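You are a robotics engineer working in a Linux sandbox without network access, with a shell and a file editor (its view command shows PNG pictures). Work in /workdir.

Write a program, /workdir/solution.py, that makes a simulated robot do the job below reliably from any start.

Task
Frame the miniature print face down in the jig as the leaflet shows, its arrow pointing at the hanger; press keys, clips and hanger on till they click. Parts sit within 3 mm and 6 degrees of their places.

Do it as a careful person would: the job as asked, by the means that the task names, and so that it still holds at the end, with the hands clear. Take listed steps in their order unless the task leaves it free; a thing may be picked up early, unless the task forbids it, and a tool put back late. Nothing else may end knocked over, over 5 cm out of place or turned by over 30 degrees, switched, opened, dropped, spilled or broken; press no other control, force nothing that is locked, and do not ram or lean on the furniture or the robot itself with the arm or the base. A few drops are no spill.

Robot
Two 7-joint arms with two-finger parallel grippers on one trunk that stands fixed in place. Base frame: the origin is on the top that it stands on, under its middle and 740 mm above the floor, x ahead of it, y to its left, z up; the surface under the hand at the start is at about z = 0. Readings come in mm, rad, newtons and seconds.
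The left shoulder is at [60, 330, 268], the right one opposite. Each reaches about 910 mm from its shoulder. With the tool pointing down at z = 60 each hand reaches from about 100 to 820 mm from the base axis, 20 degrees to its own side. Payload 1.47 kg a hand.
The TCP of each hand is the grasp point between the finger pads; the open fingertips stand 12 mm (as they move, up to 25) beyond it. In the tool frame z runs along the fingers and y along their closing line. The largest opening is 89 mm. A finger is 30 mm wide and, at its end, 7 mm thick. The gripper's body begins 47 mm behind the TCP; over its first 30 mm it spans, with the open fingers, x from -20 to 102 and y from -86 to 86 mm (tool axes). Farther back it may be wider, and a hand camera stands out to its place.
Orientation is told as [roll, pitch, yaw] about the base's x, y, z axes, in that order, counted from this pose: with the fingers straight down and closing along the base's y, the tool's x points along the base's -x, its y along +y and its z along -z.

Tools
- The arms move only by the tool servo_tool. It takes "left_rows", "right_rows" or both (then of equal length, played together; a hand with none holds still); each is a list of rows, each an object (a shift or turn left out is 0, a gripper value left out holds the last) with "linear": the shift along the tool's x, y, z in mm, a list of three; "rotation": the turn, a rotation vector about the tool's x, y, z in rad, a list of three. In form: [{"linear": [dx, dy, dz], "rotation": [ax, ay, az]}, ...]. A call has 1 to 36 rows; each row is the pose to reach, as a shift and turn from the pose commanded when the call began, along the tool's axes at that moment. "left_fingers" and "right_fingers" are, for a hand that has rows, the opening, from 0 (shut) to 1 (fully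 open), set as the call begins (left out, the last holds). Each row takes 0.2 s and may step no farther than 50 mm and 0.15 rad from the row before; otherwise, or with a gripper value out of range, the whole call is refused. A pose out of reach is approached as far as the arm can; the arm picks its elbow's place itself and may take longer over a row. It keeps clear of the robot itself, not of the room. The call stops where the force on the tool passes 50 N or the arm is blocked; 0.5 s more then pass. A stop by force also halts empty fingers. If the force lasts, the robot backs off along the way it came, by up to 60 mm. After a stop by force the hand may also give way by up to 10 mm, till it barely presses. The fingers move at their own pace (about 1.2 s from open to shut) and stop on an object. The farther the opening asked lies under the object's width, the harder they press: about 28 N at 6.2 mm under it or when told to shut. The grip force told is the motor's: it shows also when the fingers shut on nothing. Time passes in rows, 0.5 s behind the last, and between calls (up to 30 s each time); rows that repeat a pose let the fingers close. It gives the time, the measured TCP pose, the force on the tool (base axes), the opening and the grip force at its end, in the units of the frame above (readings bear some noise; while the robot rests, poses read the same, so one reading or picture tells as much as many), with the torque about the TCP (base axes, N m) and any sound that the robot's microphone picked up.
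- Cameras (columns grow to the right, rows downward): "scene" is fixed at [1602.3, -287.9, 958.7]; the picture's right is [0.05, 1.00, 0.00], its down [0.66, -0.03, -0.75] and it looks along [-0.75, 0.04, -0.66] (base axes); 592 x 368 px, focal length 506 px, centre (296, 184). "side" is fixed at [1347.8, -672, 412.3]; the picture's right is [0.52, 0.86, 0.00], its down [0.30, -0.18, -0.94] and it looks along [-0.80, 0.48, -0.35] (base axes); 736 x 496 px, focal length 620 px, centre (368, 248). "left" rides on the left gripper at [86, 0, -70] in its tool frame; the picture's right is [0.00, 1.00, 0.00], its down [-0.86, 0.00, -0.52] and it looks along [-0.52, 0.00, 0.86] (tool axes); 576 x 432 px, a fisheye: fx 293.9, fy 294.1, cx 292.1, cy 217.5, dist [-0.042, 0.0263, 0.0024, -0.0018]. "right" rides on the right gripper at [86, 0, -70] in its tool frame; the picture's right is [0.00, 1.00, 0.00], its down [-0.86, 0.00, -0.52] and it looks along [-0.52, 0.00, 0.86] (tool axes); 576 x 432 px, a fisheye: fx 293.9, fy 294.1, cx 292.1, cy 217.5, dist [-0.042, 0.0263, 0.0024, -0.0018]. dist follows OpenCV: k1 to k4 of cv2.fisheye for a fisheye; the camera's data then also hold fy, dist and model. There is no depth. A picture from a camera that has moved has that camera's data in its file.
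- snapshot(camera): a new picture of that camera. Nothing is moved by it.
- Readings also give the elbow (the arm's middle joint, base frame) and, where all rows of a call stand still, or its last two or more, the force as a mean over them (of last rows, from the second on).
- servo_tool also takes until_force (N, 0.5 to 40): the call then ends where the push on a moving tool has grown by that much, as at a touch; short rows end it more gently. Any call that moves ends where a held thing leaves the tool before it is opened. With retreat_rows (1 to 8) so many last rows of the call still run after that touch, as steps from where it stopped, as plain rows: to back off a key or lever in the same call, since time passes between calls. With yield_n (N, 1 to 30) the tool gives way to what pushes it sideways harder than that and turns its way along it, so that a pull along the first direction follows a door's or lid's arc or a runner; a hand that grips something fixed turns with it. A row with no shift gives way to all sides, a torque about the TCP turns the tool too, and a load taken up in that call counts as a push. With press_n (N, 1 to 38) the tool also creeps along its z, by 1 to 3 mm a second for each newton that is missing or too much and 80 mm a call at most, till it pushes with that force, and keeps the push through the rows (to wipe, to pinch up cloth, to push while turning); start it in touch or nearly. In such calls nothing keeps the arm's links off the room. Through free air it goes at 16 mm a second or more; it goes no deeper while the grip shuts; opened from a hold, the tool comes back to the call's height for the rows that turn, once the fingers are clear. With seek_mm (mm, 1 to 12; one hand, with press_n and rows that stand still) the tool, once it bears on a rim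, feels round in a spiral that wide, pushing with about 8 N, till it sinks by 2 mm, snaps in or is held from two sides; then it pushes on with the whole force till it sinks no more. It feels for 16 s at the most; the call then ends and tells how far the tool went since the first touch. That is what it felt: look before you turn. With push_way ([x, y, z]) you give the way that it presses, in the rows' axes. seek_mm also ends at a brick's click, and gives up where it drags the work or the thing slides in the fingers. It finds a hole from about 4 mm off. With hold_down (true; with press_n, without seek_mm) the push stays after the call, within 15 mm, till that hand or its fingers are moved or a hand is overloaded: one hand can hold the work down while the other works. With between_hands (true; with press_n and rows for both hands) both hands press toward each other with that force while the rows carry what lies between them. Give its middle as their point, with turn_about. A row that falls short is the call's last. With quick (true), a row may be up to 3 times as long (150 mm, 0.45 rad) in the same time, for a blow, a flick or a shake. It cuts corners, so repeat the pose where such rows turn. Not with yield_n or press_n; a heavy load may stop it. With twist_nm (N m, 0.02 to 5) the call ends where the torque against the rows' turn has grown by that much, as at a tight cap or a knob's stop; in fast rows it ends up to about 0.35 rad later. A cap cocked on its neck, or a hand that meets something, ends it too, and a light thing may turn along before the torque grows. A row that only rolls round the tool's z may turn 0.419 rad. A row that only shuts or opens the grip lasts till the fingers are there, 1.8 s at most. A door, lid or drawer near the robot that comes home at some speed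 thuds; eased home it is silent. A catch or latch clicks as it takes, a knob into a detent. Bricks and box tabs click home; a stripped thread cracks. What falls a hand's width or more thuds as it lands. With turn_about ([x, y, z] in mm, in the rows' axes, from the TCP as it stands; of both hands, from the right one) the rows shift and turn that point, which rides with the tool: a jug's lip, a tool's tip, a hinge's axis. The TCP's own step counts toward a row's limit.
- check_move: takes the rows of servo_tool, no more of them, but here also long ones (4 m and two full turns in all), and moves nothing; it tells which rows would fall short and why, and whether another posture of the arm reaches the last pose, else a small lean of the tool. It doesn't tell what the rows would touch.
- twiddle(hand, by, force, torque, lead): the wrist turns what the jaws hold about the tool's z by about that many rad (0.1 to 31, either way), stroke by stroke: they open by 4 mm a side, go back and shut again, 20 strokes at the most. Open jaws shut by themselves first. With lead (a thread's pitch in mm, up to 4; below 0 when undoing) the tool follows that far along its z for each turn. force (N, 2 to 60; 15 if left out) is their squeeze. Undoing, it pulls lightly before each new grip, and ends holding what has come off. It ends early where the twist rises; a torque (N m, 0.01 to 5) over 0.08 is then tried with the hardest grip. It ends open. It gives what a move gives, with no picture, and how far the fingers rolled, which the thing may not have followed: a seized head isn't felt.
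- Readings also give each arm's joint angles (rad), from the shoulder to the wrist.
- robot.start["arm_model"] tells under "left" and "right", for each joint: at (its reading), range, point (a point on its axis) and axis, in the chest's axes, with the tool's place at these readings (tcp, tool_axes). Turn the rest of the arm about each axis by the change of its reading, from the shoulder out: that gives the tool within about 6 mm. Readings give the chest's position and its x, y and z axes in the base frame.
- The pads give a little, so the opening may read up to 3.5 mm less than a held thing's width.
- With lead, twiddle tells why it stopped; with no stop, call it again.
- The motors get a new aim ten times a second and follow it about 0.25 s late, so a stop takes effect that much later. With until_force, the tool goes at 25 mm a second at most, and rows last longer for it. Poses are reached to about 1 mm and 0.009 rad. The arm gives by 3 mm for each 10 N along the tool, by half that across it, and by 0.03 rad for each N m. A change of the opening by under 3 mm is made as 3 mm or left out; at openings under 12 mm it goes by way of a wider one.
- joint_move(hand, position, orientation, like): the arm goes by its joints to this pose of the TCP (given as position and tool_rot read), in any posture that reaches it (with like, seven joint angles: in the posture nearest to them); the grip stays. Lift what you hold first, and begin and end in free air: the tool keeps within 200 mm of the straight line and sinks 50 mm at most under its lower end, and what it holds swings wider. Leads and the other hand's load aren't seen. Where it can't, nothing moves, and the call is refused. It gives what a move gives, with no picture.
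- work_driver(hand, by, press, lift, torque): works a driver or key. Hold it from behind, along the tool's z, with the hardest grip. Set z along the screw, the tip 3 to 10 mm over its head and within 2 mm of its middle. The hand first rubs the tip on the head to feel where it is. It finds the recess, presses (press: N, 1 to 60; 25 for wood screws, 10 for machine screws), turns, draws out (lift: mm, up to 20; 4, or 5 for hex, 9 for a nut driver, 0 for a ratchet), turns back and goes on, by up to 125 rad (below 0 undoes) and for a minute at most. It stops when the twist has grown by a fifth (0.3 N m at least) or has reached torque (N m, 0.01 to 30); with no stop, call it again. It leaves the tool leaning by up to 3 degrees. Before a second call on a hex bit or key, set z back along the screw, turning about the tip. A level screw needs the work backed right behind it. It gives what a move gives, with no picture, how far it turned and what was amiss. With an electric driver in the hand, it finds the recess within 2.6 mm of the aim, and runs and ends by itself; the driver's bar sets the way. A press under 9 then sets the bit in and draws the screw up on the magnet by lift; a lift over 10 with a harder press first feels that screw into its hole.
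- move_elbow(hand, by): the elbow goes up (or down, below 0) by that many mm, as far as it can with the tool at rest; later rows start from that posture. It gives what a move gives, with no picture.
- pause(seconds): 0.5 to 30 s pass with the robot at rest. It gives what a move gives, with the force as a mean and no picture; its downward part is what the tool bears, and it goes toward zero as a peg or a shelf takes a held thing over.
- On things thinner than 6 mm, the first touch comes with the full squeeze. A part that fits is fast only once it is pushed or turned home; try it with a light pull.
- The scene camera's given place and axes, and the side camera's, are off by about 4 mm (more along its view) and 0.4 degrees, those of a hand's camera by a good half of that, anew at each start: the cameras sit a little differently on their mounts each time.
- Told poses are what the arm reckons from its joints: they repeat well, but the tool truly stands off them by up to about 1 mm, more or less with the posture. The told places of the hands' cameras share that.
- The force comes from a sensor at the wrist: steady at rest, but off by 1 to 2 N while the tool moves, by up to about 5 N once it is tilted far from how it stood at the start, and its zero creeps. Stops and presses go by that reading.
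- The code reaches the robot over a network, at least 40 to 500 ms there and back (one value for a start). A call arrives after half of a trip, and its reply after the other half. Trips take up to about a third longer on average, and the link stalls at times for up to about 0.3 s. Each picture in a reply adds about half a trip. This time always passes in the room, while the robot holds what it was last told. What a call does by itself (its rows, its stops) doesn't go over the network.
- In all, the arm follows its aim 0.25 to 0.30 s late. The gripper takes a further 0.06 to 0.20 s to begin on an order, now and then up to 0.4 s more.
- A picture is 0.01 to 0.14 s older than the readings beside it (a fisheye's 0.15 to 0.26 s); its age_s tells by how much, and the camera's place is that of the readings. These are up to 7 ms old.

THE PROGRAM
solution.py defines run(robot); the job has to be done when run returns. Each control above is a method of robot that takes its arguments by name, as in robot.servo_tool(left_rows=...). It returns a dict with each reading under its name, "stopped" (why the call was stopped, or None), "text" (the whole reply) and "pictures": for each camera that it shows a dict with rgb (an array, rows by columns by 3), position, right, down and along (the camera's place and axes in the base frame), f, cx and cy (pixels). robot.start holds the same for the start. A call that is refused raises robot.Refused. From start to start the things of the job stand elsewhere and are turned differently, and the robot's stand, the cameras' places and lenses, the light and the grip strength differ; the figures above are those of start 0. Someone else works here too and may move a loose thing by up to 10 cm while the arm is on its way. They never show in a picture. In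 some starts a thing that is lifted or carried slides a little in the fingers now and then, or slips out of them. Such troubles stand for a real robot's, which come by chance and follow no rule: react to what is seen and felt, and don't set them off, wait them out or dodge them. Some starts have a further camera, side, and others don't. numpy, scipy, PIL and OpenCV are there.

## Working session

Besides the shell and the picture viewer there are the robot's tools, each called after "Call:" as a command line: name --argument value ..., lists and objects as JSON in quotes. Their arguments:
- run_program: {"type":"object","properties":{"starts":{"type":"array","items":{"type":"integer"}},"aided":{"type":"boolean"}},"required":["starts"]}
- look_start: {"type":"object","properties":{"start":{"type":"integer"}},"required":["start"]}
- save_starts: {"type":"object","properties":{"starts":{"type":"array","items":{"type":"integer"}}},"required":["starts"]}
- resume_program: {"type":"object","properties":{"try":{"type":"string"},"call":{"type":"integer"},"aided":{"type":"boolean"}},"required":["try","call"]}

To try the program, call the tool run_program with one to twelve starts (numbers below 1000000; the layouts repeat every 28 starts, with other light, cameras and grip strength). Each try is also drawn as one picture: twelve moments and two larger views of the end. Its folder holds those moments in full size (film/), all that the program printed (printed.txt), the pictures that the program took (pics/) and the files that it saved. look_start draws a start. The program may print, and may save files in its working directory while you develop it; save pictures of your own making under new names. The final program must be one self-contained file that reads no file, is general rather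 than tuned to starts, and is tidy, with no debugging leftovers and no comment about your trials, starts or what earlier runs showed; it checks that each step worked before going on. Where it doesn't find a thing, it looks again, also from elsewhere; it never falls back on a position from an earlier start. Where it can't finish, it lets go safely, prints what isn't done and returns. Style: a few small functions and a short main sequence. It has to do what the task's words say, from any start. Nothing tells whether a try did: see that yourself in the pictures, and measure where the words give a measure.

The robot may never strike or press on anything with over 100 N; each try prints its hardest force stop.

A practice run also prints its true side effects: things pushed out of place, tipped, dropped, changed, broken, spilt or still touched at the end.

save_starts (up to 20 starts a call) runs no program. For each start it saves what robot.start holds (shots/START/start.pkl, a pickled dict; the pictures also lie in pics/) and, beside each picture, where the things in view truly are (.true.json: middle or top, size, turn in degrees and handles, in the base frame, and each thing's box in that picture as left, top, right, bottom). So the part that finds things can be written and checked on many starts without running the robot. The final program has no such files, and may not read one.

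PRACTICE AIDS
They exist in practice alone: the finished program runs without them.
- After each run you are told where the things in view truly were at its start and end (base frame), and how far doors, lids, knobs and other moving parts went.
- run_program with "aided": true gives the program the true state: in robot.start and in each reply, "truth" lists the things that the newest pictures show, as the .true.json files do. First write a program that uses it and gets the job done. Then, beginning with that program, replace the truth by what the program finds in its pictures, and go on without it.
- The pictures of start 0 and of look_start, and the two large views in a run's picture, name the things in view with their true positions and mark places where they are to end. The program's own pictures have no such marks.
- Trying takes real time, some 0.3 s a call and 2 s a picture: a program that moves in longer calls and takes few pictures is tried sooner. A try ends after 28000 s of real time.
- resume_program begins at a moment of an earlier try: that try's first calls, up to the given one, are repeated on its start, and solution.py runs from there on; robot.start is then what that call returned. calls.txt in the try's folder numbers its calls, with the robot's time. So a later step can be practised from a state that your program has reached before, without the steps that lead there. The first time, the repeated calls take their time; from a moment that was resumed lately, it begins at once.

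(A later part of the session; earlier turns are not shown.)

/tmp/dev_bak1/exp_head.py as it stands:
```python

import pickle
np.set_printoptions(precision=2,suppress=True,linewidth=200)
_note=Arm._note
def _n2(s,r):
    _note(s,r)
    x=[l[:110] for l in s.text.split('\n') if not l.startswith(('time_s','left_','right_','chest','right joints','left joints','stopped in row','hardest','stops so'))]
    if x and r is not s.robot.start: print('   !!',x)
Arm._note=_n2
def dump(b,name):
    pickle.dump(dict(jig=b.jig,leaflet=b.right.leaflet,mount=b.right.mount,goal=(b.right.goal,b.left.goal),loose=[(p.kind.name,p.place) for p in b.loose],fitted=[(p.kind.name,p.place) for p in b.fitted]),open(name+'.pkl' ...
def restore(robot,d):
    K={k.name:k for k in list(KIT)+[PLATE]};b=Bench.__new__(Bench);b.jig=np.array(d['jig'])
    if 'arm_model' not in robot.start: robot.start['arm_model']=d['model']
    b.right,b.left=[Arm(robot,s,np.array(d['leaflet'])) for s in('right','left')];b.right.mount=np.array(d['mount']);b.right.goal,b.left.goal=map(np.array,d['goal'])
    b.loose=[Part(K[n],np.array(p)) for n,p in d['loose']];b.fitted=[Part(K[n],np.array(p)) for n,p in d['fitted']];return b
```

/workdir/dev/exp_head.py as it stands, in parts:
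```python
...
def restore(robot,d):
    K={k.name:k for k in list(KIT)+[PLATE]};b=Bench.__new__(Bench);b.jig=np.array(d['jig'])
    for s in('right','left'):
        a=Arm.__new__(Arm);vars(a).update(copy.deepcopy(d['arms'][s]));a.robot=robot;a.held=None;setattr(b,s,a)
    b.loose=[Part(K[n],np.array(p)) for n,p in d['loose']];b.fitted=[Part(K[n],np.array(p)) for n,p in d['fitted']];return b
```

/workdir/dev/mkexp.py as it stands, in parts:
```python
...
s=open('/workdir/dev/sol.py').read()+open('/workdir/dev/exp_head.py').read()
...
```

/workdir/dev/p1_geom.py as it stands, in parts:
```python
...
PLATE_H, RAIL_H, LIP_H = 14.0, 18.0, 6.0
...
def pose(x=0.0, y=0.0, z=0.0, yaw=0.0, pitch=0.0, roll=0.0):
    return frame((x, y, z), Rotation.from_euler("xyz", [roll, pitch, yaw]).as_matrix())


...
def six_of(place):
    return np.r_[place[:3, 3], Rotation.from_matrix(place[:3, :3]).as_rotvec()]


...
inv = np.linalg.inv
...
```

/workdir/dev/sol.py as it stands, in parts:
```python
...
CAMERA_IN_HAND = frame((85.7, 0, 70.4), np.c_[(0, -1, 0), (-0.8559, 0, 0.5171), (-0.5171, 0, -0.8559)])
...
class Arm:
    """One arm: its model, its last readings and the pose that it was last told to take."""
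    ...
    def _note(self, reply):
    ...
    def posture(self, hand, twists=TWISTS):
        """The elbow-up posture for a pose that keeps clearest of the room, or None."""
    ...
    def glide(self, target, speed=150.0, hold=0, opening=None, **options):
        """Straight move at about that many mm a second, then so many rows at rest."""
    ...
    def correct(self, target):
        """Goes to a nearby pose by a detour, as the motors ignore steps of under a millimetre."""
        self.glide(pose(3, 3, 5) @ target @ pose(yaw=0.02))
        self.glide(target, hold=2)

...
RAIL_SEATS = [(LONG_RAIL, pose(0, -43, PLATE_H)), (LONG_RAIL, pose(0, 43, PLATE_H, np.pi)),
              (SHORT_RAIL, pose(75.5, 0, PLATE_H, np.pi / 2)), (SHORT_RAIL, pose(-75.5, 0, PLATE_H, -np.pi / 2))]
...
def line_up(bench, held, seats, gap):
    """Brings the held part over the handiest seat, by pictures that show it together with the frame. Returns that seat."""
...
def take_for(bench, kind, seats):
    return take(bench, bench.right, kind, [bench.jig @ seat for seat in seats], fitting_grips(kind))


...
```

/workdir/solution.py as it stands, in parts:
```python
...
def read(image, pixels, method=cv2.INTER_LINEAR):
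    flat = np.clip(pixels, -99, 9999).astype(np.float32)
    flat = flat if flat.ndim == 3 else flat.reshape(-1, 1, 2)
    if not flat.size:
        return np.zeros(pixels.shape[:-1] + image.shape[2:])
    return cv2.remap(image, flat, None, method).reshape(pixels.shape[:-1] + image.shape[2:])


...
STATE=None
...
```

```bash
cd /workdir/dev; cat p7_bench.py
```

```text
# ---------------------------------------------------------------- the bench

LEFT_PARK = pose(350, 330, 330, yaw=-0.6 * np.pi)
HOVER = 50.0
TILTS = (0.0, 0.3, 0.5, 0.7, 0.9)


class Bench:
    """The two arms, the jig and all that is known about the parts."""

    def __init__(self, robot):
        views = [View(picture, opening=FULL_OPEN if name in ("left", "right") else None)
                 for name, picture in robot.start["pictures"].items()]
        self.jig = find_jig(views)
        leaflet = find_leaflet(views, self.jig)
        self.right, self.left = Arm(robot, "right", leaflet), Arm(robot, "left", leaflet)
        self.left.travel(LEFT_PARK, floor=170)
        self.jig = calibrate(self.right, self.jig)
        self.fitted, self.loose = [Part(PLATE, self.jig)], []

    def survey(self):
        """Looks over the whole board and lists the loose parts."""
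        self.right.set_opening(FULL_OPEN)
        views = survey_views(self.right, self.jig)
        self.loose = []
        for kind, count in KIT.items():
            count -= sum(part.kind is kind for part in self.fitted)
            for part in candidates(kind, views, self.jig, KIT[kind] + 5) if count else ():
                if count and not any(mistaken(part, other) for other in self.around(part)):
                    self.loose.append(part)
                    count -= 1
        print('survey', ' '.join('%s:%.2f' % (p.kind.name[:5], p.score) for p in self.loose))

    def around(self, part):
        return [other for other in self.loose + self.fitted if other is not part
                and apart(other.place, part.place) < other.kind.shape.radius + part.kind.shape.radius + 70]

    def covers(self, part):
        """The loose parts that lie on this one."""
        return [other for other in self.around(part) if other in self.loose and other.kind is not BLOCK
                and overlap(part, other) > 0.01 and rests_on(other, part)]

    def frame_parts(self, kinds):
        return [part for part in self.fitted if part.kind in kinds]


def rests_on(upper, lower):
    points = footprint(upper)
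    local = apply(inv(lower.place), points)
    top = lower.kind.shape.span(local)[1]
    return np.isfinite(top).any() and np.median((local[:, 2] - top)[np.isfinite(top)]) > -0.5 * lower.kind.shape.height - 1


def mistaken(part, other):
    """Whether a find is just another look at a part that is known already."""
    return overlap(part, other) > 0.3 and not (rests_on(part, other) and part.place[2, 3] > other.place[2, 3] + 5)


# ---------------------------------------------------------------- choosing grips and free spots

@dataclass
class Grip:
    """The hand's pose in a part's frame, the part's width there, and how awkward that is."""
    hand: np.ndarray
    width: float
    cost: float = 0.0


def grip_at(x, yaw, tip, width, tilt=0.0):
    """A tilted hand pinches with the fingers' lower corner."""
    return Grip(pose(x, 0, tip, yaw) @ pose(pitch=-tilt) @ pose(13.5 * (tilt > 0), 0, tip_depth(width)), width)


def finger_room(hand, width, others, spare=3.0):
    """How far the fingers, opened by the spare on each side, stay from other parts; negative where they hit one."""
    for margin in (0.5, 2, 4, 6):
        slabs = [(15, width / 2, 7, 0), (15, width / 2, 7, 8), (9, width / 2, 14, 13), (18, width / 2, 21, 32), (22, 0, 70, 68)]
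        points = np.array([(x, side * y, up - tip_depth(width)) for half, inner, thick, up in slabs for side in (1, -1)
                           for x in np.linspace(-half - margin, half + margin, 11)
                           for y in np.linspace(inner + 1, inner + spare + thick + margin, 6)])
        points = apply(hand, points)
        for other in others:
            local = apply(inv(other.place), points)
            if (local[:, 2] < other.kind.shape.span(local)[1] + 0.2).any():
                return margin - 2
    return 6


def awkwardness(arm, hand):
    """A cost for lack of room, at a pose and on the way down to it."""
    return 0.6 * (ROOMY - min(arm.room(hand), arm.room(raised(hand, HOVER))))


def best_grip(bench, arm, part, grips, seats=()):
    """The least awkward of the grips, for taking the part and bringing it to one of the seats; or None."""
    best = None
    for grip in sorted(grips, key=lambda grip: grip.cost):
        if best and grip.cost >= best.cost:
            break
        fingers = finger_room(part.place @ grip.hand, grip.width, bench.around(part))
        cost = grip.cost + 1.5 * (6 - fingers)
        if fingers < 0 or (best and cost >= best.cost):
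            continue
        cost += awkwardness(arm, part.place @ grip.hand)
        if cost < 100:
            cost += min([awkwardness(arm, seat @ grip.hand) for seat in seats] or [0])
        if cost < (best.cost if best else 100):
            best = Grip(grip.hand, grip.width, cost)
    return best


def fitting_grips(kind):
    grips = [grip_at(*grip) for grip in kind.grips]
    for grip in grips:
        ahead = inv(grip.hand)[0, 3] - (20 if kind in SHEETS else 0)
        grip.cost = 0.12 * abs(ahead) + 3 * abs(wrap(yaw_of(grip.hand), kind.shape.period if kind is CLIP else np.pi))
    return grips


def towing_grips(arm, part):
    """Grips for which the hand may lean outward, so as to reach far."""
    outward = np.arctan2(*(part.place[:2, 3] - arm.shoulder[:2])[::-1])
    grips = []
    for tow, tilt in product(part.kind.tows, TILTS[:1] if part.kind in SHEETS else TILTS):
        turn = abs(wrap(yaw_of(part.place) + tow[1] - outward))
        if not tilt or turn < 1.0:
            grips.append(grip_at(*tow, tilt))
            grips[-1].cost = 3 * tilt + tilt * turn + 0.1 * abs(tow[0]) + 4 * (tow[3] < 5)
    return grips


def free_spot(bench, arm, part, grip):
    """A place on the board where the part can be put down, and taken up again with the hand upright."""
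    others = [other for other in bench.loose + bench.fitted if other is not part]
    taken = cKDTree(np.vstack([footprint(other, 4.0) for other in others])[:, :2])
    outline = footprint(Part(part.kind, pose()), 4.0)
    spots = []
    for x, y in ground(bench.jig @ pose(BOARD_SHIFT), BOARD_HALF, 0, 15.0).reshape(-1, 3)[:, :2]:
        for turn in (0, 0.4, -0.4, 0.8, -0.8, 1.2, -1.2, 1.57) if part.kind.shape.radius > 30 else (0,):
            spot = pose(x, y, BOARD_Z, yaw_of(part.place) + turn)
            points = apply(spot, outline)
            gap = taken.query(points[:, :2], distance_upper_bound=35)[0].min() if on_board(points, bench.jig, 12).all() else 0
            if gap > 8:
                reach = abs(np.hypot(*(spot[:2, 3] - arm.shoulder[:2])) - 500)
                spots.append((max(35 - gap, 0) + 0.1 * max(reach - 90, 0) + 0.02 * apart(spot, part.place) + abs(turn), spot))
    for _, spot in sorted(spots, key=lambda pair: pair[0])[:40]:
        there = Part(part.kind, spot)
        if awkwardness(arm, spot @ grip.hand) < 3 and finger_room(spot @ grip.hand, grip.width, others) > 1:
            again = best_grip(bench, arm, there, fitting_grips(part.kind))
            if again and again.cost < 5:
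                return spot
    raise Trouble("no free spot for the %s" % part.kind.name)


# ---------------------------------------------------------------- handling one part

@dataclass
class Held:
    """A part in a hand, its pose in the hand's frame and its width between the fingers."""
    arm: Arm
    part: Part
    in_hand: np.ndarray
    width: float

    def __post_init__(self):
        shape = self.part.kind.shape
        corners = np.array(list(product(*zip([*shape.low, 0], [*shape.high, shape.height]))))
        self.arm.load, self.arm.held = np.vstack([FINGERTIPS, apply(self.in_hand, corners)]), self

    def hand_for(self, place):
        return place @ inv(self.in_hand)

    def height_over(self, place):
        return (self.arm.hand @ self.in_hand - place)[2, 3]

    def still_held(self):
        return abs(self.arm.opening - self.width) < 4 and self.arm.squeeze > 4

    def check(self):
        if not self.still_held():
            raise Trouble("the %s is not in the fingers" % self.part.kind.name)

    def release(self, spare=3.5):
        self.arm.set_opening(self.width + 2 * spare)
        self.arm.load, self.arm.held = FINGERTIPS, None


def shut_on(arm, kind, width):
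    """Sheets are held lightly, lest they buckle."""
    arm.set_opening(width - 2 if kind in (PANE, MAT, PRINT) else max(width - 7, 0))


def pick(bench, arm, part, grip):
    """Looks at the part once more, takes it and lifts it."""
    kind, others = part.kind, bench.around(part)
    arm.travel(raised(part.place @ grip.hand, HOVER))
    arm.set_opening(min(grip.width + 45, FULL_OPEN))
    above = [(other.kind.shape, other.place) for other in others if other.place[2, 3] >= part.place[2, 3] - 3]
    seen = fit([arm.look()], kind.shape, part.place, (5, 5, 0.5 if arm is bench.right else 3, 0, 0, 4 / kind.shape.radius), above)
    print('  pick', kind.name, 'support %.2f' % seen.support, six_of(inv(part.place) @ seen.place)[[0, 1, 2, 5]], 'cost %.1f tilt %.1f width %d' % (grip.cost, tilt_of(grip.hand), grip.width), 'twist', arm.joints[2])
    if seen.support < 0.5:
        raise Trouble("the %s is not where it was" % kind.name)
    if arm is bench.right:
        part.place = seen.place
    hand = part.place @ grip.hand
    spare = 3 + np.clip(finger_room(hand, grip.width, others) - 1.5, 0, 4)
    arm.glide(raised(hand, 22), opening=grip.width + 2 * spare, hold=4)
    arm.glide(hand, speed=25, until_force=4, hold=1)
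    if arm.hand[2, 3] > hand[2, 3] + 2:
        raise Trouble("the fingers met something beside the %s" % kind.name)
    shut_on(arm, kind, grip.width)
    print('  grip', arm.opening, arm.squeeze, (arm.hand - hand)[:3, 3], 'twist', arm.joints[2])
    held = Held(arm, part, inv(arm.hand) @ part.place, grip.width)
    held.in_hand[1, 3] = inv(grip.hand)[1, 3]
    held.check()
    bench.loose.remove(part)
    arm.shift(z=HOVER, speed=80)
    held.check()
    return held


def put_down(bench, held):
    """Sets the held part on a free spot of the board."""
    arm, part = held.arm, held.part
    part.place = arm.hand @ held.in_hand
    spot = free_spot(bench, arm, part, Grip(inv(held.in_hand), held.width))
    arm.travel(held.hand_for(raised(spot, 20)))
    held.check()
    arm.shift(z=-22, speed=20, until_force=3, hold=1)
    print('  put down', (inv(bench.jig) @ spot)[:2, 3], held.height_over(spot))
    held.release(5)
    arm.shift(z=HOVER)
    part.place = spot
    bench.loose.append(part)


def move_away(bench, part):
    """Takes a part that is in the way, or too far off, to a free spot within easy reach."""
    grip = best_grip(bench, bench.right, part, towing_grips(bench.right, part) + fitting_grips(part.kind))
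    if grip is None:
        raise Trouble("the %s can't be got at" % part.kind.name)
    put_down(bench, pick(bench, bench.right, part, grip))


def take(bench, arm, kind, seats, grips):
    """Takes the handiest loose part of the kind, first clearing what lies on it or drawing it nearer."""
    for _ in range(4):
        parts = [part for part in bench.loose if part.kind is kind]
        free = [part for part in parts if not bench.covers(part)]
        options = [(best_grip(bench, arm, part, grips, seats), part) for part in free]
        grip, part = min(options, key=lambda option: option[0].cost if option[0] else np.inf, default=(None, None))
        if grip and (grip.cost < 10 or kind in SHEETS or arm.room(part.place @ grip.hand) > 15):
            return pick(bench, arm, part, grip)
        tows = [(best_grip(bench, bench.right, part, towing_grips(bench.right, part)), part) for part in free]
        if any(tow for tow, _ in tows):
            move_away(bench, min(tows, key=lambda option: option[0].cost if option[0] else np.inf)[1])
        else:
            move_away(bench, obstacle(bench, kind, parts))
            bench.survey()
    raise Trouble("no %s can be got at" % kind.name)


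def obstacle(bench, kind, parts):
    """The loose part that is most in the way of these. Where none was found, the backing may hide one."""
    movable = [other for other in bench.loose if other.kind is not BLOCK and not bench.covers(other)]
    if parts:
        near_by = [other for other in movable if other in bench.around(parts[0])]
        gaps = [cKDTree(footprint(other)[:, :2]).query(footprint(parts[0])[:, :2])[0].min() for other in near_by]
        suspects = [near_by[np.argmin(gaps)]] if near_by and min(gaps) < 25 else []
    else:
        suspects = [other for other in movable if other.kind is BACKING]
    if not suspects:
        raise Trouble("no %s is in sight and free" % kind.name)
    return suspects[0]
```

```bash
cd /workdir/dev; cat p8_steps.py; echo ------; cat exp_head.py; echo ------; cat e_steps.py; echo -----; cat mkexp.py mk.sh sheet.py
```

```text
# ---------------------------------------------------------------- fitting parts

FRAME_TOP = BOARD_Z + PLATE_H + RAIL_H


def look_at_held(held, view):
    """Where the held part is in a picture. It may have slid or turned in the fingers."""
    kind = held.part.kind
    spread = np.array([4, 1.5, 1.2, 0, 0.02, 0.2 if kind is CLIP else 0.015])
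    axes = abs(held.in_hand[:3, :3].T)
    found = fit([view], kind.shape, view.hand @ held.in_hand, np.r_[axes @ spread[:3], axes @ spread[3:]])
    if found.support < 0.45:
        raise Trouble("the %s has slipped in the fingers" % kind.name)
    return found


def line_up(bench, held, seats, gap):
    """Brings the held part over the handiest seat, by pictures that show it together with the frame. Returns that seat."""
    arm, kind, origin = held.arm, held.part.kind, bench.jig
    guide = merged(bench.frame_parts((PLATE,) + RAILS if kind in RAILS else RAILS), origin)
    seat = min(seats, key=lambda seat: awkwardness(arm, held.hand_for(origin @ seat)))
    arm.travel(held.hand_for(raised(origin @ seat, gap)))
    for tries_left in (3, 2, 1, 0):
        held.check()
        view = arm.look()
        part = look_at_held(held, view)
        base = fit([view], guide, origin, (2.5, 2.5, 0.5, 0, 0, 0.012), [(kind.shape, part.place)])
        origin = base.place
        miss = six_of(inv(raised(origin @ seat, gap)) @ part.place)
        print('  line', '%.2f/%d %.2f/%d' % (part.support, part.count, base.support, base.count), 'inhand', six_of(inv(view.hand @ held.in_hand) @ part.place) * [1, 1, 1, 57, 57, 57],
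              'base', six_of(inv(bench.jig) @ origin)[[0, 1, 2, 5]] * [1, 1, 1, 57], 'miss', miss * [1, 1, 1, 57, 57, 57])
        if base.support < 0.5:
            raise Trouble("the frame is not as it was left")
        if not tries_left or max(abs(miss[0]), abs(miss[1]) + abs(miss[5]) * kind.shape.radius / 2) < 0.4:
            break
        arm.correct(raised(origin @ seat, gap) @ inv(part.place) @ view.hand)
    held.in_hand = inv(view.hand) @ part.place
    return origin @ seat


def depth_left(held, seat):
    """How much lower the held part can go, till it is seated or the fingers meet the frame."""
    tips = held.arm.hand[2, 3] - tip_depth(held.width) - FRAME_TOP
    return held.height_over(seat) if held.part.kind in RAILS + (CLIP, HANGER) else tips


def lower_in(held, seat, start, nudges):
    """Lowers the held part into its seat from that height, trying a little to the side where it meets a rim."""
    for x, y in nudges:
        held.arm.glide(held.hand_for(raised(seat @ pose(x, y), start)), speed=60, hold=1)
        held.arm.shift(z=-depth_left(held, seat) - 1.5, speed=15, until_force=3, hold=1)
        print('  lower', x, y, depth_left(held, seat), held.arm.force)
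        if depth_left(held, seat) < 1.5:
            return
    raise Trouble("the %s doesn't go into its place" % held.part.kind.name)


def feel_in(held, seat, force):
    """Lowers a key, a clip or the hanger, and feels round for its hole or pin. Tells whether it clicked."""
    arm = held.arm
    arm.shift(z=-depth_left(held, seat) - 1, speed=15, until_force=3, hold=1)
    print('  down', depth_left(held, seat), six_of(inv(seat) @ arm.hand @ held.in_hand)[:2])
    if depth_left(held, seat) > 2.2:
        arm.glide(arm.goal, hold=5, press_n=force, seek_mm=3)
        print('  seek', depth_left(held, seat), six_of(inv(seat) @ arm.hand @ held.in_hand)[:2], arm.stopped)
    if depth_left(held, seat) > 2.2:
        raise Trouble("the %s doesn't go into its place" % held.part.kind.name)
    return arm.clicked()


def press_till_click(arm):
    for force in (12, 24, 38, 38):
        arm.glide(arm.goal, hold=7, press_n=force)
        print('  press', force, arm.hand[:3, 3], arm.force)
        if arm.clicked():
            return True
    return False


def press_on_top(arm, seat, height):
    """Presses a released part home with the shut fingertips."""
    top = pose(*seat[:2, 3], seat[2, 3] + height + tip_depth(0), yaw_of(arm.goal))
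    arm.glide(raised(top, 14))
    arm.set_opening(0)
    arm.glide(raised(top, -2), speed=15, until_force=3, hold=1)
    print('  top', (arm.hand - top)[:3, 3])
    return arm.clicked() or press_till_click(arm)


def inspect(bench, part, seat):
    """Backs off and makes sure in a picture that the part lies in its seat. Notes it as fitted."""
    arm, kind = bench.right, part.kind
    arm.glide(pose(*arm.goal[:2, 3], FRAME_TOP + 55, yaw_of(arm.goal)))
    arm.glide(raised(arm.goal, 15), opening=FULL_OPEN, hold=7)
    others = [(other.kind.shape, other.place) for other in bench.frame_parts(RAILS) if kind is not KEY]
    found = fit([arm.look()], kind.shape, seat, (3, 3, 1, 0.02, 0.02, 3 / kind.shape.radius), others)
    miss = six_of(inv(seat) @ found.place)
    print('  result', kind.name, '%.2f/%d' % (found.support, found.count), miss * [1, 1, 1, 57, 57, 57])
    part.place = seat
    bench.fitted.append(part)


def either_way(bench, seat):
    return [seat, seat @ pose(yaw=np.pi)]


def take_for(bench, kind, seats):
    return take(bench, bench.right, kind, [bench.jig @ seat for seat in seats], fitting_grips(kind))


def fit_rail(bench, kind, seat):
    held = take_for(bench, kind, [seat])
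    goal = line_up(bench, held, [seat], RAIL_H + 5)
    held.arm.glide(held.hand_for(raised(goal @ pose(y=-2), RAIL_H + 3)))
    held.arm.shift(z=-10, speed=25, until_force=3)
    lower_in(held, goal, 11, [(0, 0.2), (0, 1.5), (1.2, 0.8), (-1.2, 0.8)])
    held.release()
    inspect(bench, held.part, bench.jig @ seat)


def fit_key(bench, kind, seat):
    seats = either_way(bench, seat)
    held = take_for(bench, kind, seats)
    goal = line_up(bench, held, seats, kind.shape.height + 4)
    feel_in(held, goal, 10)
    held.release()
    if not press_on_top(held.arm, goal, kind.shape.height):
        raise Trouble("the key didn't click")
    inspect(bench, held.part, goal)


def fit_on_pins(bench, kind, seat):
    seats = [seat] if kind is CLIP else either_way(bench, seat)
    held = take_for(bench, kind, seats)
    goal = line_up(bench, held, seats, 10)
    clicked = feel_in(held, goal, 10) or press_till_click(held.arm)
    held.release()
    if not clicked and not press_on_top(held.arm, goal, kind.shape.height):
        raise Trouble("the %s didn't click" % kind.name)
    inspect(bench, held.part, goal)


def meeting_place(bench):
    """Where the hands can meet with most room: the print stands upright there, its face toward the left hand."""
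    places = [pose(x, y, z, turn) @ frame((0, 0, 0), np.c_[(0, 0, 1), (1, 0, 0), (0, 1, 0)])
              for x, y, z, turn in product((380, 440), (0, 60), (170, 220), (0, -0.4))]
    return max(places, key=lambda place: min(bench.left.room(place @ GIVING.hand), bench.right.room(place @ OVER @ TAKING.hand),
                                             bench.right.room(place @ OVER @ raised(TAKING.hand, 70))))


GIVING, TAKING = grip_at(20, 0, -1.2, 55), grip_at(-20, 0, -0.7, 55)
OVER = pose(z=2, roll=np.pi)


def turn_print_over(bench):
    """The left hand lifts the print and offers its back to the right hand."""
    left, right = bench.left, bench.right
    given = take(bench, left, PRINT, (), [GIVING, Grip(pose(yaw=np.pi) @ GIVING.hand, 55)])
    if given.in_hand[0, 0] < 0:
        given.in_hand = given.in_hand @ pose(yaw=np.pi)
    place = meeting_place(bench)
    print('  meet', place[:3, 3])
    left.travel(given.hand_for(place))
    given.check()
    place = place @ OVER
    right.travel(place @ raised(TAKING.hand, 70))
    for gap in (30, 0):
        seen = fit([right.look()], PRINT.shape, place, (6, 5, 5, 0.03, 0.03, 0.03))
        print('  offered %.2f' % seen.support, six_of(inv(place) @ seen.place) * [1, 1, 1, 57, 57, 57])
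        if seen.support < 0.45:
            raise Trouble("the print is not in the left hand")
        place = seen.place
        right.glide(place @ raised(TAKING.hand, gap), speed=50, opening=67, hold=3)
    shut_on(right, PRINT, 55)
    held = Held(right, given.part, inv(right.hand) @ place, 55)
    held.check()
    given.release(7)
    left.glide(left.goal @ pose(z=70))
    left.travel(LEFT_PARK, floor=100)
    return held


def fit_sheet(bench, kind, seat):
    seats = either_way(bench, seat)
    held = turn_print_over(bench) if kind is PRINT else take_for(bench, kind, seats)
    if kind in (PRINT, BACKING):
        view = held.arm.look()
        held.in_hand, seats = inv(view.hand) @ top_end(kind, view, view.hand @ held.in_hand), [seat]
    above = FRAME_TOP - BOARD_Z - seat[2, 3] + 4
    goal = line_up(bench, held, seats, above)
    lower_in(held, goal, above - 1, [(0, 0), (1.2, 0), (-1.2, 0), (0, 1.2), (0, -1.2)])
    held.arm.shift(z=1)
    held.release(3)
    held.arm.look()
    inspect(bench, held.part, goal)


STEPS = ([(fit_rail, kind, seat) for kind, seat in RAIL_SEATS] + [(fit_key, KEY, seat) for seat in KEY_SEATS]
         + [(fit_sheet, kind, seat) for kind, seat in SHEET_SEATS.items()]
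         + [(fit_on_pins, CLIP, seat) for seat in CLIP_SEATS] + [(fit_on_pins, HANGER, HANGER_SEAT)])
------

import pickle,copy,traceback
np.set_printoptions(precision=2,suppress=True,linewidth=200)
_note=Arm._note
def _n2(s,r):
    _note(s,r)
    x=[l[:110] for l in s.text.split('\n') if not l.startswith(('time_s','left_','right_','chest','right joints','left joints','stopped in row','hardest','stops so','the right tool went'))]
    if x and r is not s.robot.start: print('   !!',x)
Arm._note=_n2
class Counted:
    def __init__(s,r,n=0): s.r,s.n,s.start,s.Refused=r,n,r.start,r.Refused
    def __getattr__(s,k):
        def f(**a):
            out=getattr(s.r,k)(**a);s.n+=1;return out
        return f
def dump(b,name):
    arms={a.side:{k:v for k,v in vars(a).items() if k not in('robot','held')} for a in(b.right,b.left)}
    pickle.dump(dict(jig=b.jig,arms=arms,call=b.right.robot.n,loose=[(p.kind.name,p.place) for p in b.loose],fitted=[(p.kind.name,p.place) for p in b.fitted]),open(name+'.pkl','wb'))
def restore(robot,d):
    K={k.name:k for k in list(KIT)+[PLATE]};b=Bench.__new__(Bench);b.jig=np.array(d['jig'])
    for s in('right','left'):
        a=Arm.__new__(Arm);vars(a).update(copy.deepcopy(d['arms'][s]));a.robot=robot;a.held=None;setattr(b,s,a)
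    b.loose=[Part(K[n],np.array(p)) for n,p in d['loose']];b.fitted=[Part(K[n],np.array(p)) for n,p in d['fitted']];return b
------
def run(robot):
    robot=Counted(robot,STATE['call'] if STATE else 0)
    if STATE: b=restore(robot,STATE)
    else: b=Bench(robot);b.survey()
    try:
        while len(b.fitted)<=len(STEPS):
            n=len(b.fitted)-1;dump(b,'s%d'%n);f,kind,seat=STEPS[n];print('STEP',n,kind.name,'call',robot.n)
            f(b,kind,seat)
        dump(b,'s17')
    except Trouble as e: print('TROUBLE',e,robot.n);b.right.look()
    print('\n'*1500)
-----
import sys,pickle,base64,subprocess,numpy as np
# usage: mkexp.py body.py [state.pkl]
subprocess.run(['sh','/workdir/dev/mk.sh'],cwd='/workdir/dev')
s=open('/workdir/dev/sol.py').read()+open('/workdir/dev/exp_head.py').read()
if len(sys.argv)>2:
    d=pickle.load(open(sys.argv[2],'rb'));print('resume at call',d['call'])
    s+='import base64\nSTATE=pickle.loads(base64.b64decode(%r))\n'%base64.b64encode(pickle.dumps(d))
else: s+='STATE=None\n'
open('/workdir/solution.py','w').write(s+open(sys.argv[1]).read())
#!/bin/bash
# builds dev/sol.py from the parts
cd /workdir/dev; cat p[0-9]_*.py > sol.py
import sys,glob,cv2,numpy as np
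# usage: sheet.py rundir first last [cols] [scale]
d=sorted(glob.glob('/workdir/runs/%s*'%sys.argv[1]))[-1]
fs=[f for f in sorted(glob.glob(d+'/pics/*.png'),key=lambda f:(int(f.split('/')[-1].split('_')[0]),f)) if '/000_' not in f]
a,b=int(sys.argv[2]),int(sys.argv[3]);c=int(sys.argv[4]) if len(sys.argv)>4 else 4;k=float(sys.argv[5]) if len(sys.argv)>5 else .75
ims=[]
for i,f in list(enumerate(fs))[a:b]:
    im=cv2.resize(cv2.imread(f),(int(576*k),int(432*k)),interpolation=cv2.INTER_AREA);cv2.putText(im,'%d %s'%(i,f.split('/')[-1][:-4]),(3,14),0,.5,(0,0,255),2);ims.append(im)
while len(ims)%c: ims.append(ims[0]*0)
cv2.imwrite('/tmp/a.png',np.vstack([np.hstack(ims[i:i+c]) for i in range(0,len(ims),c)]));print(d,len(fs))
```

```bash
cd /workdir/dev; python3 mkexp.py e_steps.py; python3 -c "import ast;ast.parse(open('/workdir/solution.py').read())"
```

```text
(no output)
```

View /workdir/start0/pics/000_side.png

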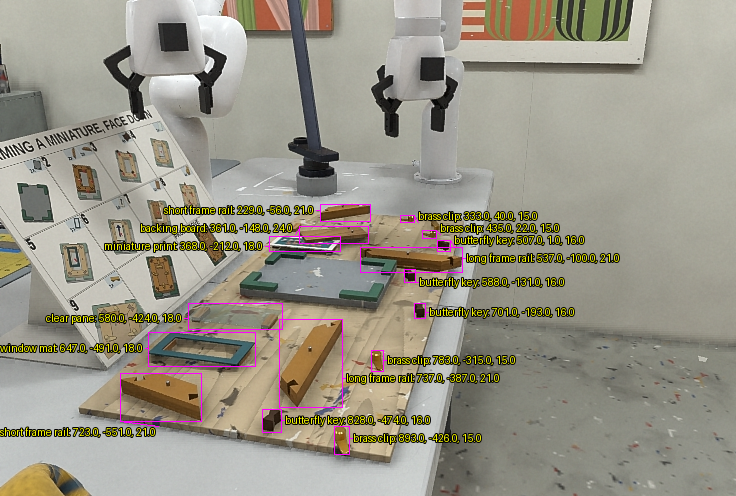

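Call:
run_program --starts '[24,13]'

```text
start 24: the program ran to its end; ended at 115 s after 77 calls; force stops 0; side effects: framing rail3 is still touched; picture: runs/015_start24/film.png
truly, at the start (base frame, mm): short frame rail middle [698.0, -557.0, 21.0], turned -135.0 degrees; long frame rail middle [737.0, -387.0, 21.0], turned 135.0 degrees; short frame rail middle [208.0, -70.0, 21.0], turned -124.0 degrees; long frame rail middle [405.0, -55.0, 21.0], turned 135.0 degrees; clear pane middle [580.0, -424.0, 18.0], turned 135.0 degrees; window mat middle [647.0, -491.0, 18.0], turned 135.0 degrees; miniature print middle [368.0, -212.0, 18.0], turned 135.0 degrees; backing board middle [301.0, -145.0, 23.0], turned 135.0 degrees; butterfly key middle [836.0, -383.0, 16.0], turned -41.0 degrees; butterfly key middle [844.0, -325.0, 16.0], turned -21.0 degrees; butterfly key middle [690.0, -201.0, 16.0], turned 58.0 degrees; butterfly key middle [629.0, -150.0, 16.0], turned 121.0 degrees; brass clip middle [535.0, -101.0, 15.0], turned 70.0 degrees; brass clip middle [878.0, -396.0, 15.0], turned -88.0 degrees; brass clip middle [583.0, -116.0, 15.0], turned -94.0 degrees; brass clip middle [304.0, -32.0, 15.0], turned 12.0 degrees
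truly, at the end (base frame, mm): short frame rail middle [698.0, -557.0, 21.0], turned -135.0 degrees; long frame rail middle [737.0, -387.0, 21.0], turned 135.0 degrees; short frame rail middle [208.0, -70.0, 21.0], turned -124.0 degrees; long frame rail middle [560.0, -291.0, 42.0], turned 45.0 degrees; clear pane middle [580.0, -424.0, 18.0], turned 135.0 degrees; window mat middle [647.0, -491.0, 18.0], turned 135.0 degrees; miniature print middle [368.0, -212.0, 18.0], turned 135.0 degrees; backing board middle [301.0, -145.0, 23.0], turned 135.0 degrees; butterfly key middle [836.0, -383.0, 16.0], turned -41.0 degrees; butterfly key middle [844.0, -325.0, 16.0], turned -21.0 degrees; butterfly key middle [690.0, -201.0, 16.0], turned 58.0 degrees; butterfly key middle [629.0, -150.0, 16.0], turned 121.0 degrees; brass clip middle [535.0, -101.0, 15.0], turned 70.0 degrees; brass clip middle [878.0, -396.0, 15.0], turned -88.0 degrees; brass clip middle [583.0, -116.0, 15.0], turned -94.0 degrees; brass clip middle [304.0, -32.0, 15.0], turned 12.0 degrees
1
STEP 0 long rail call 45
  pick long rail support 0.92 [ 0.    0.49 -0.02 -0.  ] cost 0.0 tilt 0.0 width 30 twist 0.105
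  grip 29.9 17.3 [-0.13 -0.42  0.23] twist 0.035
  line 0.82/254 0.90/213 inhand [ 0.5   0.5   0.38 -0.    0.09  0.24] base [-0.34 -0.27 -0.21  0.09] miss [ 0.94 -1.03  0.25 -0.03 -0.08  0.24]
  line 0.83/254 0.90/215 inhand [ 0.5   0.5   0.37 -0.    0.1   0.24] base [-0.08 -0.39  0.09  0.07] miss [-0.06 -1.69 -0.07 -0.03 -0.1  -0.21]
  line 0.83/254 0.90/215 inhand [ 0.5   0.5   0.39 -0.    0.1   0.24] base [ 0.01 -0.39  0.15  0.1 ] miss [ 0.03 -1.59  0.25  0.01 -0.05 -0.07]
  line 0.83/254 0.91/213 inhand [ 0.49  0.5   0.37 -0.    0.1   0.25] base [-0.11 -0.47  0.06  0.06] miss [ 0.52 -1.73 -0.04 -0.03 -0.08 -0.02]
  lower 0 0.2 7.682846166021385 [-1.   0.2  0. ]
  lower 0 1.5 6.481445009972617 [-1.1  0.1  0.3]
  lower 1.2 0.8 7.282846166021393 [-1.4  0.3  0.2]
  lower -1.2 0.8 7.482846166021382 [-0.9  0.4  0. ]
TROUBLE the long rail doesn't go into its place 76

start 13: the program ran to its end; ended at 128 s after 77 calls; force stops 0; side effects: framing rail3 is still touched; picture: runs/015_start13/film.png
truly, at the start (base frame, mm): short frame rail middle [728.0, -562.0, 21.0], turned -15.0 degrees; long frame rail middle [846.0, -448.0, 21.0], turned -140.0 degrees; short frame rail middle [252.0, -49.0, 21.0], turned 85.0 degrees; long frame rail middle [405.0, -55.0, 21.0], turned 135.0 degrees; clear pane middle [580.0, -424.0, 18.0], turned 135.0 degrees; window mat middle [647.0, -491.0, 18.0], turned 135.0 degrees; miniature print middle [368.0, -213.0, 22.0], turned 135.0 degrees; backing board middle [392.0, -224.0, 23.0], turned 130.0 degrees; butterfly key middle [818.0, -324.0, 16.0], turned 97.0 degrees; butterfly key middle [752.0, -326.0, 16.0], turned 74.0 degrees; butterfly key middle [389.0, 120.0, 16.0], turned 80.0 degrees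; butterfly key middle [577.0, -109.0, 16.0], turned 88.0 degrees; brass clip middle [634.0, -312.0, 15.0], turned 41.0 degrees; brass clip middle [808.0, -371.0, 15.0], turned 29.0 degrees; brass clip middle [313.0, -133.0, 15.0], turned -134.0 degrees; brass clip middle [523.0, -1.0, 15.0], turned -77.0 degrees
truly, at the end (base frame, mm): short frame rail middle [728.0, -562.0, 21.0], turned -15.0 degrees; long frame rail middle [846.0, -448.0, 21.0], turned -140.0 degrees; short frame rail middle [252.0, -49.0, 21.0], turned 85.0 degrees; long frame rail middle [558.0, -293.0, 42.0], turned 45.0 degrees; clear pane middle [580.0, -424.0, 18.0], turned 135.0 degrees; window mat middle [647.0, -491.0, 18.0], turned 135.0 degrees; miniature print middle [368.0, -213.0, 22.0], turned 135.0 degrees; backing board middle [393.0, -224.0, 23.0], turned 130.0 degrees; butterfly key middle [818.0, -324.0, 16.0], turned 97.0 degrees; butterfly key middle [752.0, -326.0, 16.0], turned 74.0 degrees; butterfly key middle [389.0, 120.0, 16.0], turned 80.0 degrees; butterfly key middle [577.0, -109.0, 16.0], turned 88.0 degrees; brass clip middle [634.0, -312.0, 15.0], turned 41.0 degrees; brass clip middle [808.0, -371.0, 15.0], turned 29.0 degrees; brass clip middle [313.0, -133.0, 15.0], turned -134.0 degrees; brass clip middle [523.0, -1.0, 15.0], turned -77.0 degrees
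0.64
STEP 0 long rail call 45
  pick long rail support 0.94 [-0.45  0.16  0.15 -0.  ] cost 0.0 tilt 0.0 width 30 twist 0.108
  grip 30.0 26.3 [ 0.13  0.11 -0.14] twist 0.023
  line 0.81/256 0.90/202 inhand [ 0.9   1.08  0.39 -0.   -0.15 -0.11] base [-0.25 -0.3   0.32  0.03] miss [-1.25  0.04  0.45  0.19 -0.15  0.02]
  line 0.82/257 0.91/198 inhand [ 0.89  1.07  0.39 -0.   -0.13 -0.1 ] base [-0.04 -0.2   0.27  0.03] miss [-2.3  -1.44 -0.19 -0.04  0.21  0.06]
  line 0.85/257 0.93/198 inhand [ 0.88  1.06  0.36 -0.   -0.14 -0.1 ] base [-0.04 -0.19  0.22  0.07] miss [-2.59 -1.39  0.37 -0.02  0.23  0.04]
  line 0.84/256 0.90/198 inhand [ 0.9   1.08  0.42 -0.   -0.16 -0.1 ] base [-0.07 -0.15  0.26  0.03] miss [-2.58 -1.45  0.18 -0.01  0.21  0.08]
  lower 0 0.2 6.393017385394835 [-0.4  0.6 -0.1]
  lower 0 1.5 6.893017385394835 [0.  0.5 0.2]
  lower 1.2 0.8 5.992358058045845 [ 0.5  0.7 -0.1]
  lower -1.2 0.8 6.894441469544816 [-0.3  0.4  0.3]
TROUBLE the long rail doesn't go into its place 76
```

```bash
cd /workdir/runs/015_start13; ls; ls pics | tail -8; sed -n 44,80p calls.txt | cut -c1-330; grep -v '^$' printed.txt | head -30
```

```text
calls.txt
film
film.png
pics
printed.txt
s0.pkl
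solution.py
076_right.json
076_right.png
079_right.json
079_right.png
083_right.json
083_right.png
096_right.json
096_right.png
44 68.9 s servo_tool
45 69.2 s snapshot
46 89.1 s joint_move
47 90.5 s servo_tool
48 92.3 s servo_tool
49 92.5 s snapshot
50 94.6 s servo_tool
51 96.6 s servo_tool
52 98.8 s servo_tool
53 100.4 s servo_tool
54 101.4 s servo_tool
55 103.6 s joint_move
56 105.0 s servo_tool
57 105.3 s snapshot
58 106.5 s servo_tool
59 107.9 s servo_tool
60 108.2 s snapshot
61 109.4 s servo_tool
62 110.8 s servo_tool
63 111.0 s snapshot
64 112.2 s servo_tool
65 113.6 s servo_tool
66 113.9 s snapshot
67 115.1 s servo_tool
68 116.3 s servo_tool
69 117.5 s servo_tool
70 119.0 s servo_tool
71 120.2 s servo_tool
72 121.9 s servo_tool
73 123.1 s servo_tool
74 124.7 s servo_tool
75 125.9 s servo_tool
76 127.5 s servo_tool
77 127.8 s snapshot
survey long :0.67 long :0.63 short:0.55 short:0.52 backi:0.63 mat:0.76 pane:0.49 hange:0.67 clip:0.63 clip:0.63 clip:0.56 clip:0.52 key:0.58 key:0.58 key:0.57 key:0.57 block:0.64 block:0.64
STEP 0 long rail call 45
  pick long rail support 0.94 [-0.45  0.16  0.15 -0.  ] cost 0.0 tilt 0.0 width 30 twist 0.108
  grip 30.0 26.3 [ 0.13  0.11 -0.14] twist 0.023
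  line 0.81/256 0.90/202 inhand [ 0.9   1.08  0.39 -0.   -0.15 -0.11] base [-0.25 -0.3   0.32  0.03] miss [-1.25  0.04  0.45  0.19 -0.15  0.02]
  line 0.82/257 0.91/198 inhand [ 0.89  1.07  0.39 -0.   -0.13 -0.1 ] base [-0.04 -0.2   0.27  0.03] miss [-2.3  -1.44 -0.19 -0.04  0.21  0.06]
  line 0.85/257 0.93/198 inhand [ 0.88  1.06  0.36 -0.   -0.14 -0.1 ] base [-0.04 -0.19  0.22  0.07] miss [-2.59 -1.39  0.37 -0.02  0.23  0.04]
  line 0.84/256 0.90/198 inhand [ 0.9   1.08  0.42 -0.   -0.16 -0.1 ] base [-0.07 -0.15  0.26  0.03] miss [-2.58 -1.45  0.18 -0.01  0.21  0.08]
  lower 0 0.2 6.393017385394835 [-0.4  0.6 -0.1]
  lower 0 1.5 6.893017385394835 [0.  0.5 0.2]
  lower 1.2 0.8 5.992358058045845 [ 0.5  0.7 -0.1]
  lower -1.2 0.8 6.894441469544816 [-0.3  0.4  0.3]
TROUBLE the long rail doesn't go into its place 76
```

```bash
cd /workdir/dev; cat > e_jm.py <<'EOF'
def run(robot):
    b=restore(robot,STATE);a=b.right;rng=np.random.default_rng(1)
    S=np.array([1,1,1,57,57,57])
    for k in range(8):
        end=b.jig@pose(rng.uniform(20,120),rng.uniform(-150,200),110,rng.uniform(-3,3))
        last=a.posture(end)
        if last is None: continue
        angles = Rotation.from_matrix((end @ pose(yaw=np.pi))[:3, :3]).as_euler("xyz")
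        r=robot.joint_move(hand='right', position=list(end[:3, 3]), orientation=list(angles), like=list(last));a._note(r)
        h0=a.hand;a.goal=end
        if k<1: print(r['text'])
        a.glide(end,hold=3);h1=a.hand
        a.correct(end);h2=a.hand
        a.correct(end);h3=a.hand
        print(k,'after jm',six_of(inv(end)@h0)*S,'hold',six_of(inv(end)@h1)*S,'\n   corr',six_of(inv(end)@h2)*S,six_of(inv(end)@h3)*S, a.joints-last)
EOF
python3 mkexp.py e_jm.py ../runs/015_start13/s0.pkl
```

```text
resume at call 45
```

Call:
resume_program --try "015_start13" --call 45

```text
start 13: the program ran to its end; ended at 147 s after 48 calls; force stops 0; side effects: none; picture: runs/016_start13/film.png
truly, at the start (base frame, mm): short frame rail middle [728.0, -562.0, 21.0], turned -15.0 degrees; long frame rail middle [846.0, -448.0, 21.0], turned -140.0 degrees; short frame rail middle [252.0, -49.0, 21.0], turned 85.0 degrees; long frame rail middle [405.0, -55.0, 21.0], turned 135.0 degrees; clear pane middle [580.0, -424.0, 18.0], turned 135.0 degrees; window mat middle [647.0, -491.0, 18.0], turned 135.0 degrees; miniature print middle [368.0, -213.0, 22.0], turned 135.0 degrees; backing board middle [392.0, -224.0, 23.0], turned 130.0 degrees; butterfly key middle [818.0, -324.0, 16.0], turned 97.0 degrees; butterfly key middle [752.0, -326.0, 16.0], turned 74.0 degrees; butterfly key middle [389.0, 120.0, 16.0], turned 80.0 degrees; butterfly key middle [577.0, -109.0, 16.0], turned 88.0 degrees; brass clip middle [634.0, -312.0, 15.0], turned 41.0 degrees; brass clip middle [808.0, -371.0, 15.0], turned 29.0 degrees; brass clip middle [313.0, -133.0, 15.0], turned -134.0 degrees; brass clip middle [523.0, -1.0, 15.0], turned -77.0 degrees
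truly, at the end (base frame, mm): short frame rail middle [728.0, -562.0, 21.0], turned -15.0 degrees; long frame rail middle [846.0, -448.0, 21.0], turned -140.0 degrees; short frame rail middle [252.0, -49.0, 21.0], turned 85.0 degrees; long frame rail middle [405.0, -55.0, 21.0], turned 135.0 degrees; clear pane middle [580.0, -424.0, 18.0], turned 135.0 degrees; window mat middle [647.0, -491.0, 18.0], turned 135.0 degrees; miniature print middle [368.0, -213.0, 22.0], turned 135.0 degrees; backing board middle [392.0, -224.0, 23.0], turned 130.0 degrees; butterfly key middle [818.0, -324.0, 16.0], turned 97.0 degrees; butterfly key middle [752.0, -326.0, 16.0], turned 74.0 degrees; butterfly key middle [389.0, 120.0, 16.0], turned 80.0 degrees; butterfly key middle [577.0, -109.0, 16.0], turned 88.0 degrees; brass clip middle [634.0, -312.0, 15.0], turned 41.0 degrees; brass clip middle [808.0, -371.0, 15.0], turned 29.0 degrees; brass clip middle [313.0, -133.0, 15.0], turned -134.0 degrees; brass clip middle [523.0, -1.0, 15.0], turned -77.0 degrees
time_s: 71.9
left_position: [349.5, 329.6, 330.5]
left_tool_rot: [0.002, 0.0, 1.257]
left_contact_force: [-0.5, 0.1, -0.4]
left_moment: [-0.01, -0.07, 0.0]
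left_gripper_width: 88.8
left_finger_force: 0.0
left_joint angles: [-0.012, -0.646, 0.009, 2.314, 0.005, 1.475, -1.89]
left_elbow: [-74.0, 328.1, 534.0]
right_position: [452.1, -84.4, 119.1]
right_tool_rot: [0.004, -0.002, 1.791]
right_contact_force: [-0.2, 0.0, 0.3]
right_moment: [-0.01, -0.04, -0.01]
right_gripper_width: 88.8
right_finger_force: 0.2
right_joint angles: [0.541, 0.127, 0.017, 2.224, 0.0, 0.792, 1.909]
right_elbow: [136.0, -283.0, 552.2]
chest position: [0.0, 0.1, 268.0]
chest axes: [[1.0, 0.0, 0.0], [0.0, 1.0, 0.0], [0.0, 0.0, 1.0]]
0 after jm [ 1.41  0.76  0.1  -0.23  0.11  0.01] hold [-0.41  0.45 -0.1  -0.23 -0.    0.01] 
   corr [-0.14  0.28 -0.2  -0.23 -0.    0.07] [-0.01 -0.05  0.2  -0.17 -0.    0.07] [-0.02  0.    0.02 -0.   -0.    0.01 -0.  ]
1 after jm [-0.11  0.12 -0.   -0.11  0.28  0.14] hold [-0.05  0.31  0.3  -0.11  0.23  0.02] 
   corr [-0.24  0.38 -0.   -0.11  0.17 -0.09] [ 0.24 -0.42 -0.4  -0.11  0.23  0.02] [-0.02  0.    0.03 -0.01 -0.02  0.01  0.01]
2 after jm [ 0.03  0.37 -0.4  -0.17 -0.11  0.16] hold [-0.06  0.1  -0.2  -0.23 -0.11 -0.07] 
   corr [-0.01  0.01  0.2  -0.23 -0.11 -0.07] [-0.19  0.14 -0.3  -0.23 -0.11 -0.07] [-0.   -0.    0.    0.   -0.   -0.01  0.  ]
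3 after jm [-0.14 -0.73  0.5   0.    0.17 -0.03] hold [-0.09  0.13  0.3   0.    0.17 -0.03] 
   corr [-0.06 -0.09  0.2   0.    0.17 -0.03] [-0.45 -0.8   0.3   0.    0.23 -0.03] [-0.05  0.    0.05 -0.   -0.01  0.    0.  ]
4 after jm [-0.07 -0.13  0.1  -0.11  0.11  0.23] hold [-0.2  -0.08 -0.   -0.11  0.11  0.23] 
   corr [-0.09 -0.36 -0.   -0.23  0.06  0.23] [-0.18 -0.4  -0.1  -0.11 -0.    0.23] [-0.02 -0.    0.02 -0.   -0.    0.    0.  ]
5 after jm [-0.16 -0.06  0.   -0.    0.   -0.13] hold [-0.04  0.01  0.   -0.11  0.   -0.25] 
   corr [-0.18 -0.16 -0.2  -0.11  0.   -0.02] [-0.43 -0.42 -0.3  -0.11  0.   -0.02] [ 0.01 -0.   -0.01  0.    0.01 -0.   -0.01]
6 after jm [ 0.14  0.19  0.1  -0.11  0.23  0.12] hold [ 0.14  0.19 -0.1  -0.11  0.11  0.01] 
   corr [ 0.12  0.47 -0.   -0.11  0.11  0.01] [-0.49  0.07  0.4  -0.11  0.11  0.01] [-0.05  0.    0.06  0.   -0.03 -0.    0.02]
7 after jm [ 0.04  0.3   0.3   0.    0.11 -0.29] hold [-0.01  0.21  0.2   0.    0.11 -0.23] 
   corr [ 0.47  0.05  0.2  -0.    0.11  0.11] [ 0.41 -0.26  0.1  -0.    0.06  0.11] [ 0.06 -0.   -0.07  0.    0.02 -0.   -0.02]
```

```bash
cd /workdir/dev; cat > e_jm.py <<'EOF'
S=np.array([1,1,1,57,57,57])
_g=Arm.glide
def g2(s,t,*a,**k):
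    r=_g(s,t,*a,**k);print('     glide',six_of(inv(s.goal)@s.hand)*S,s.stopped);return r
Arm.glide=g2
_l=Arm.look
def l2(s):
    v=_l(s);print('     look',six_of(inv(s.hand)@v.hand)*S);return v
Arm.look=l2
def run(robot):
    b=restore(robot,STATE);a=b.right
    print(six_of(inv(CAMERA_IN_HAND)@a.told_mount)*S,six_of(inv(CAMERA_IN_HAND)@a.mount)*S)
    kind,seat=RAIL_SEATS[0]
    held = take_for(b, kind, [seat])
    goal = line_up(b, held, [seat], RAIL_H + 5)
EOF
python3 mkexp.py e_jm.py ../runs/015_start13/s0.pkl
```

```text
resume at call 45
```

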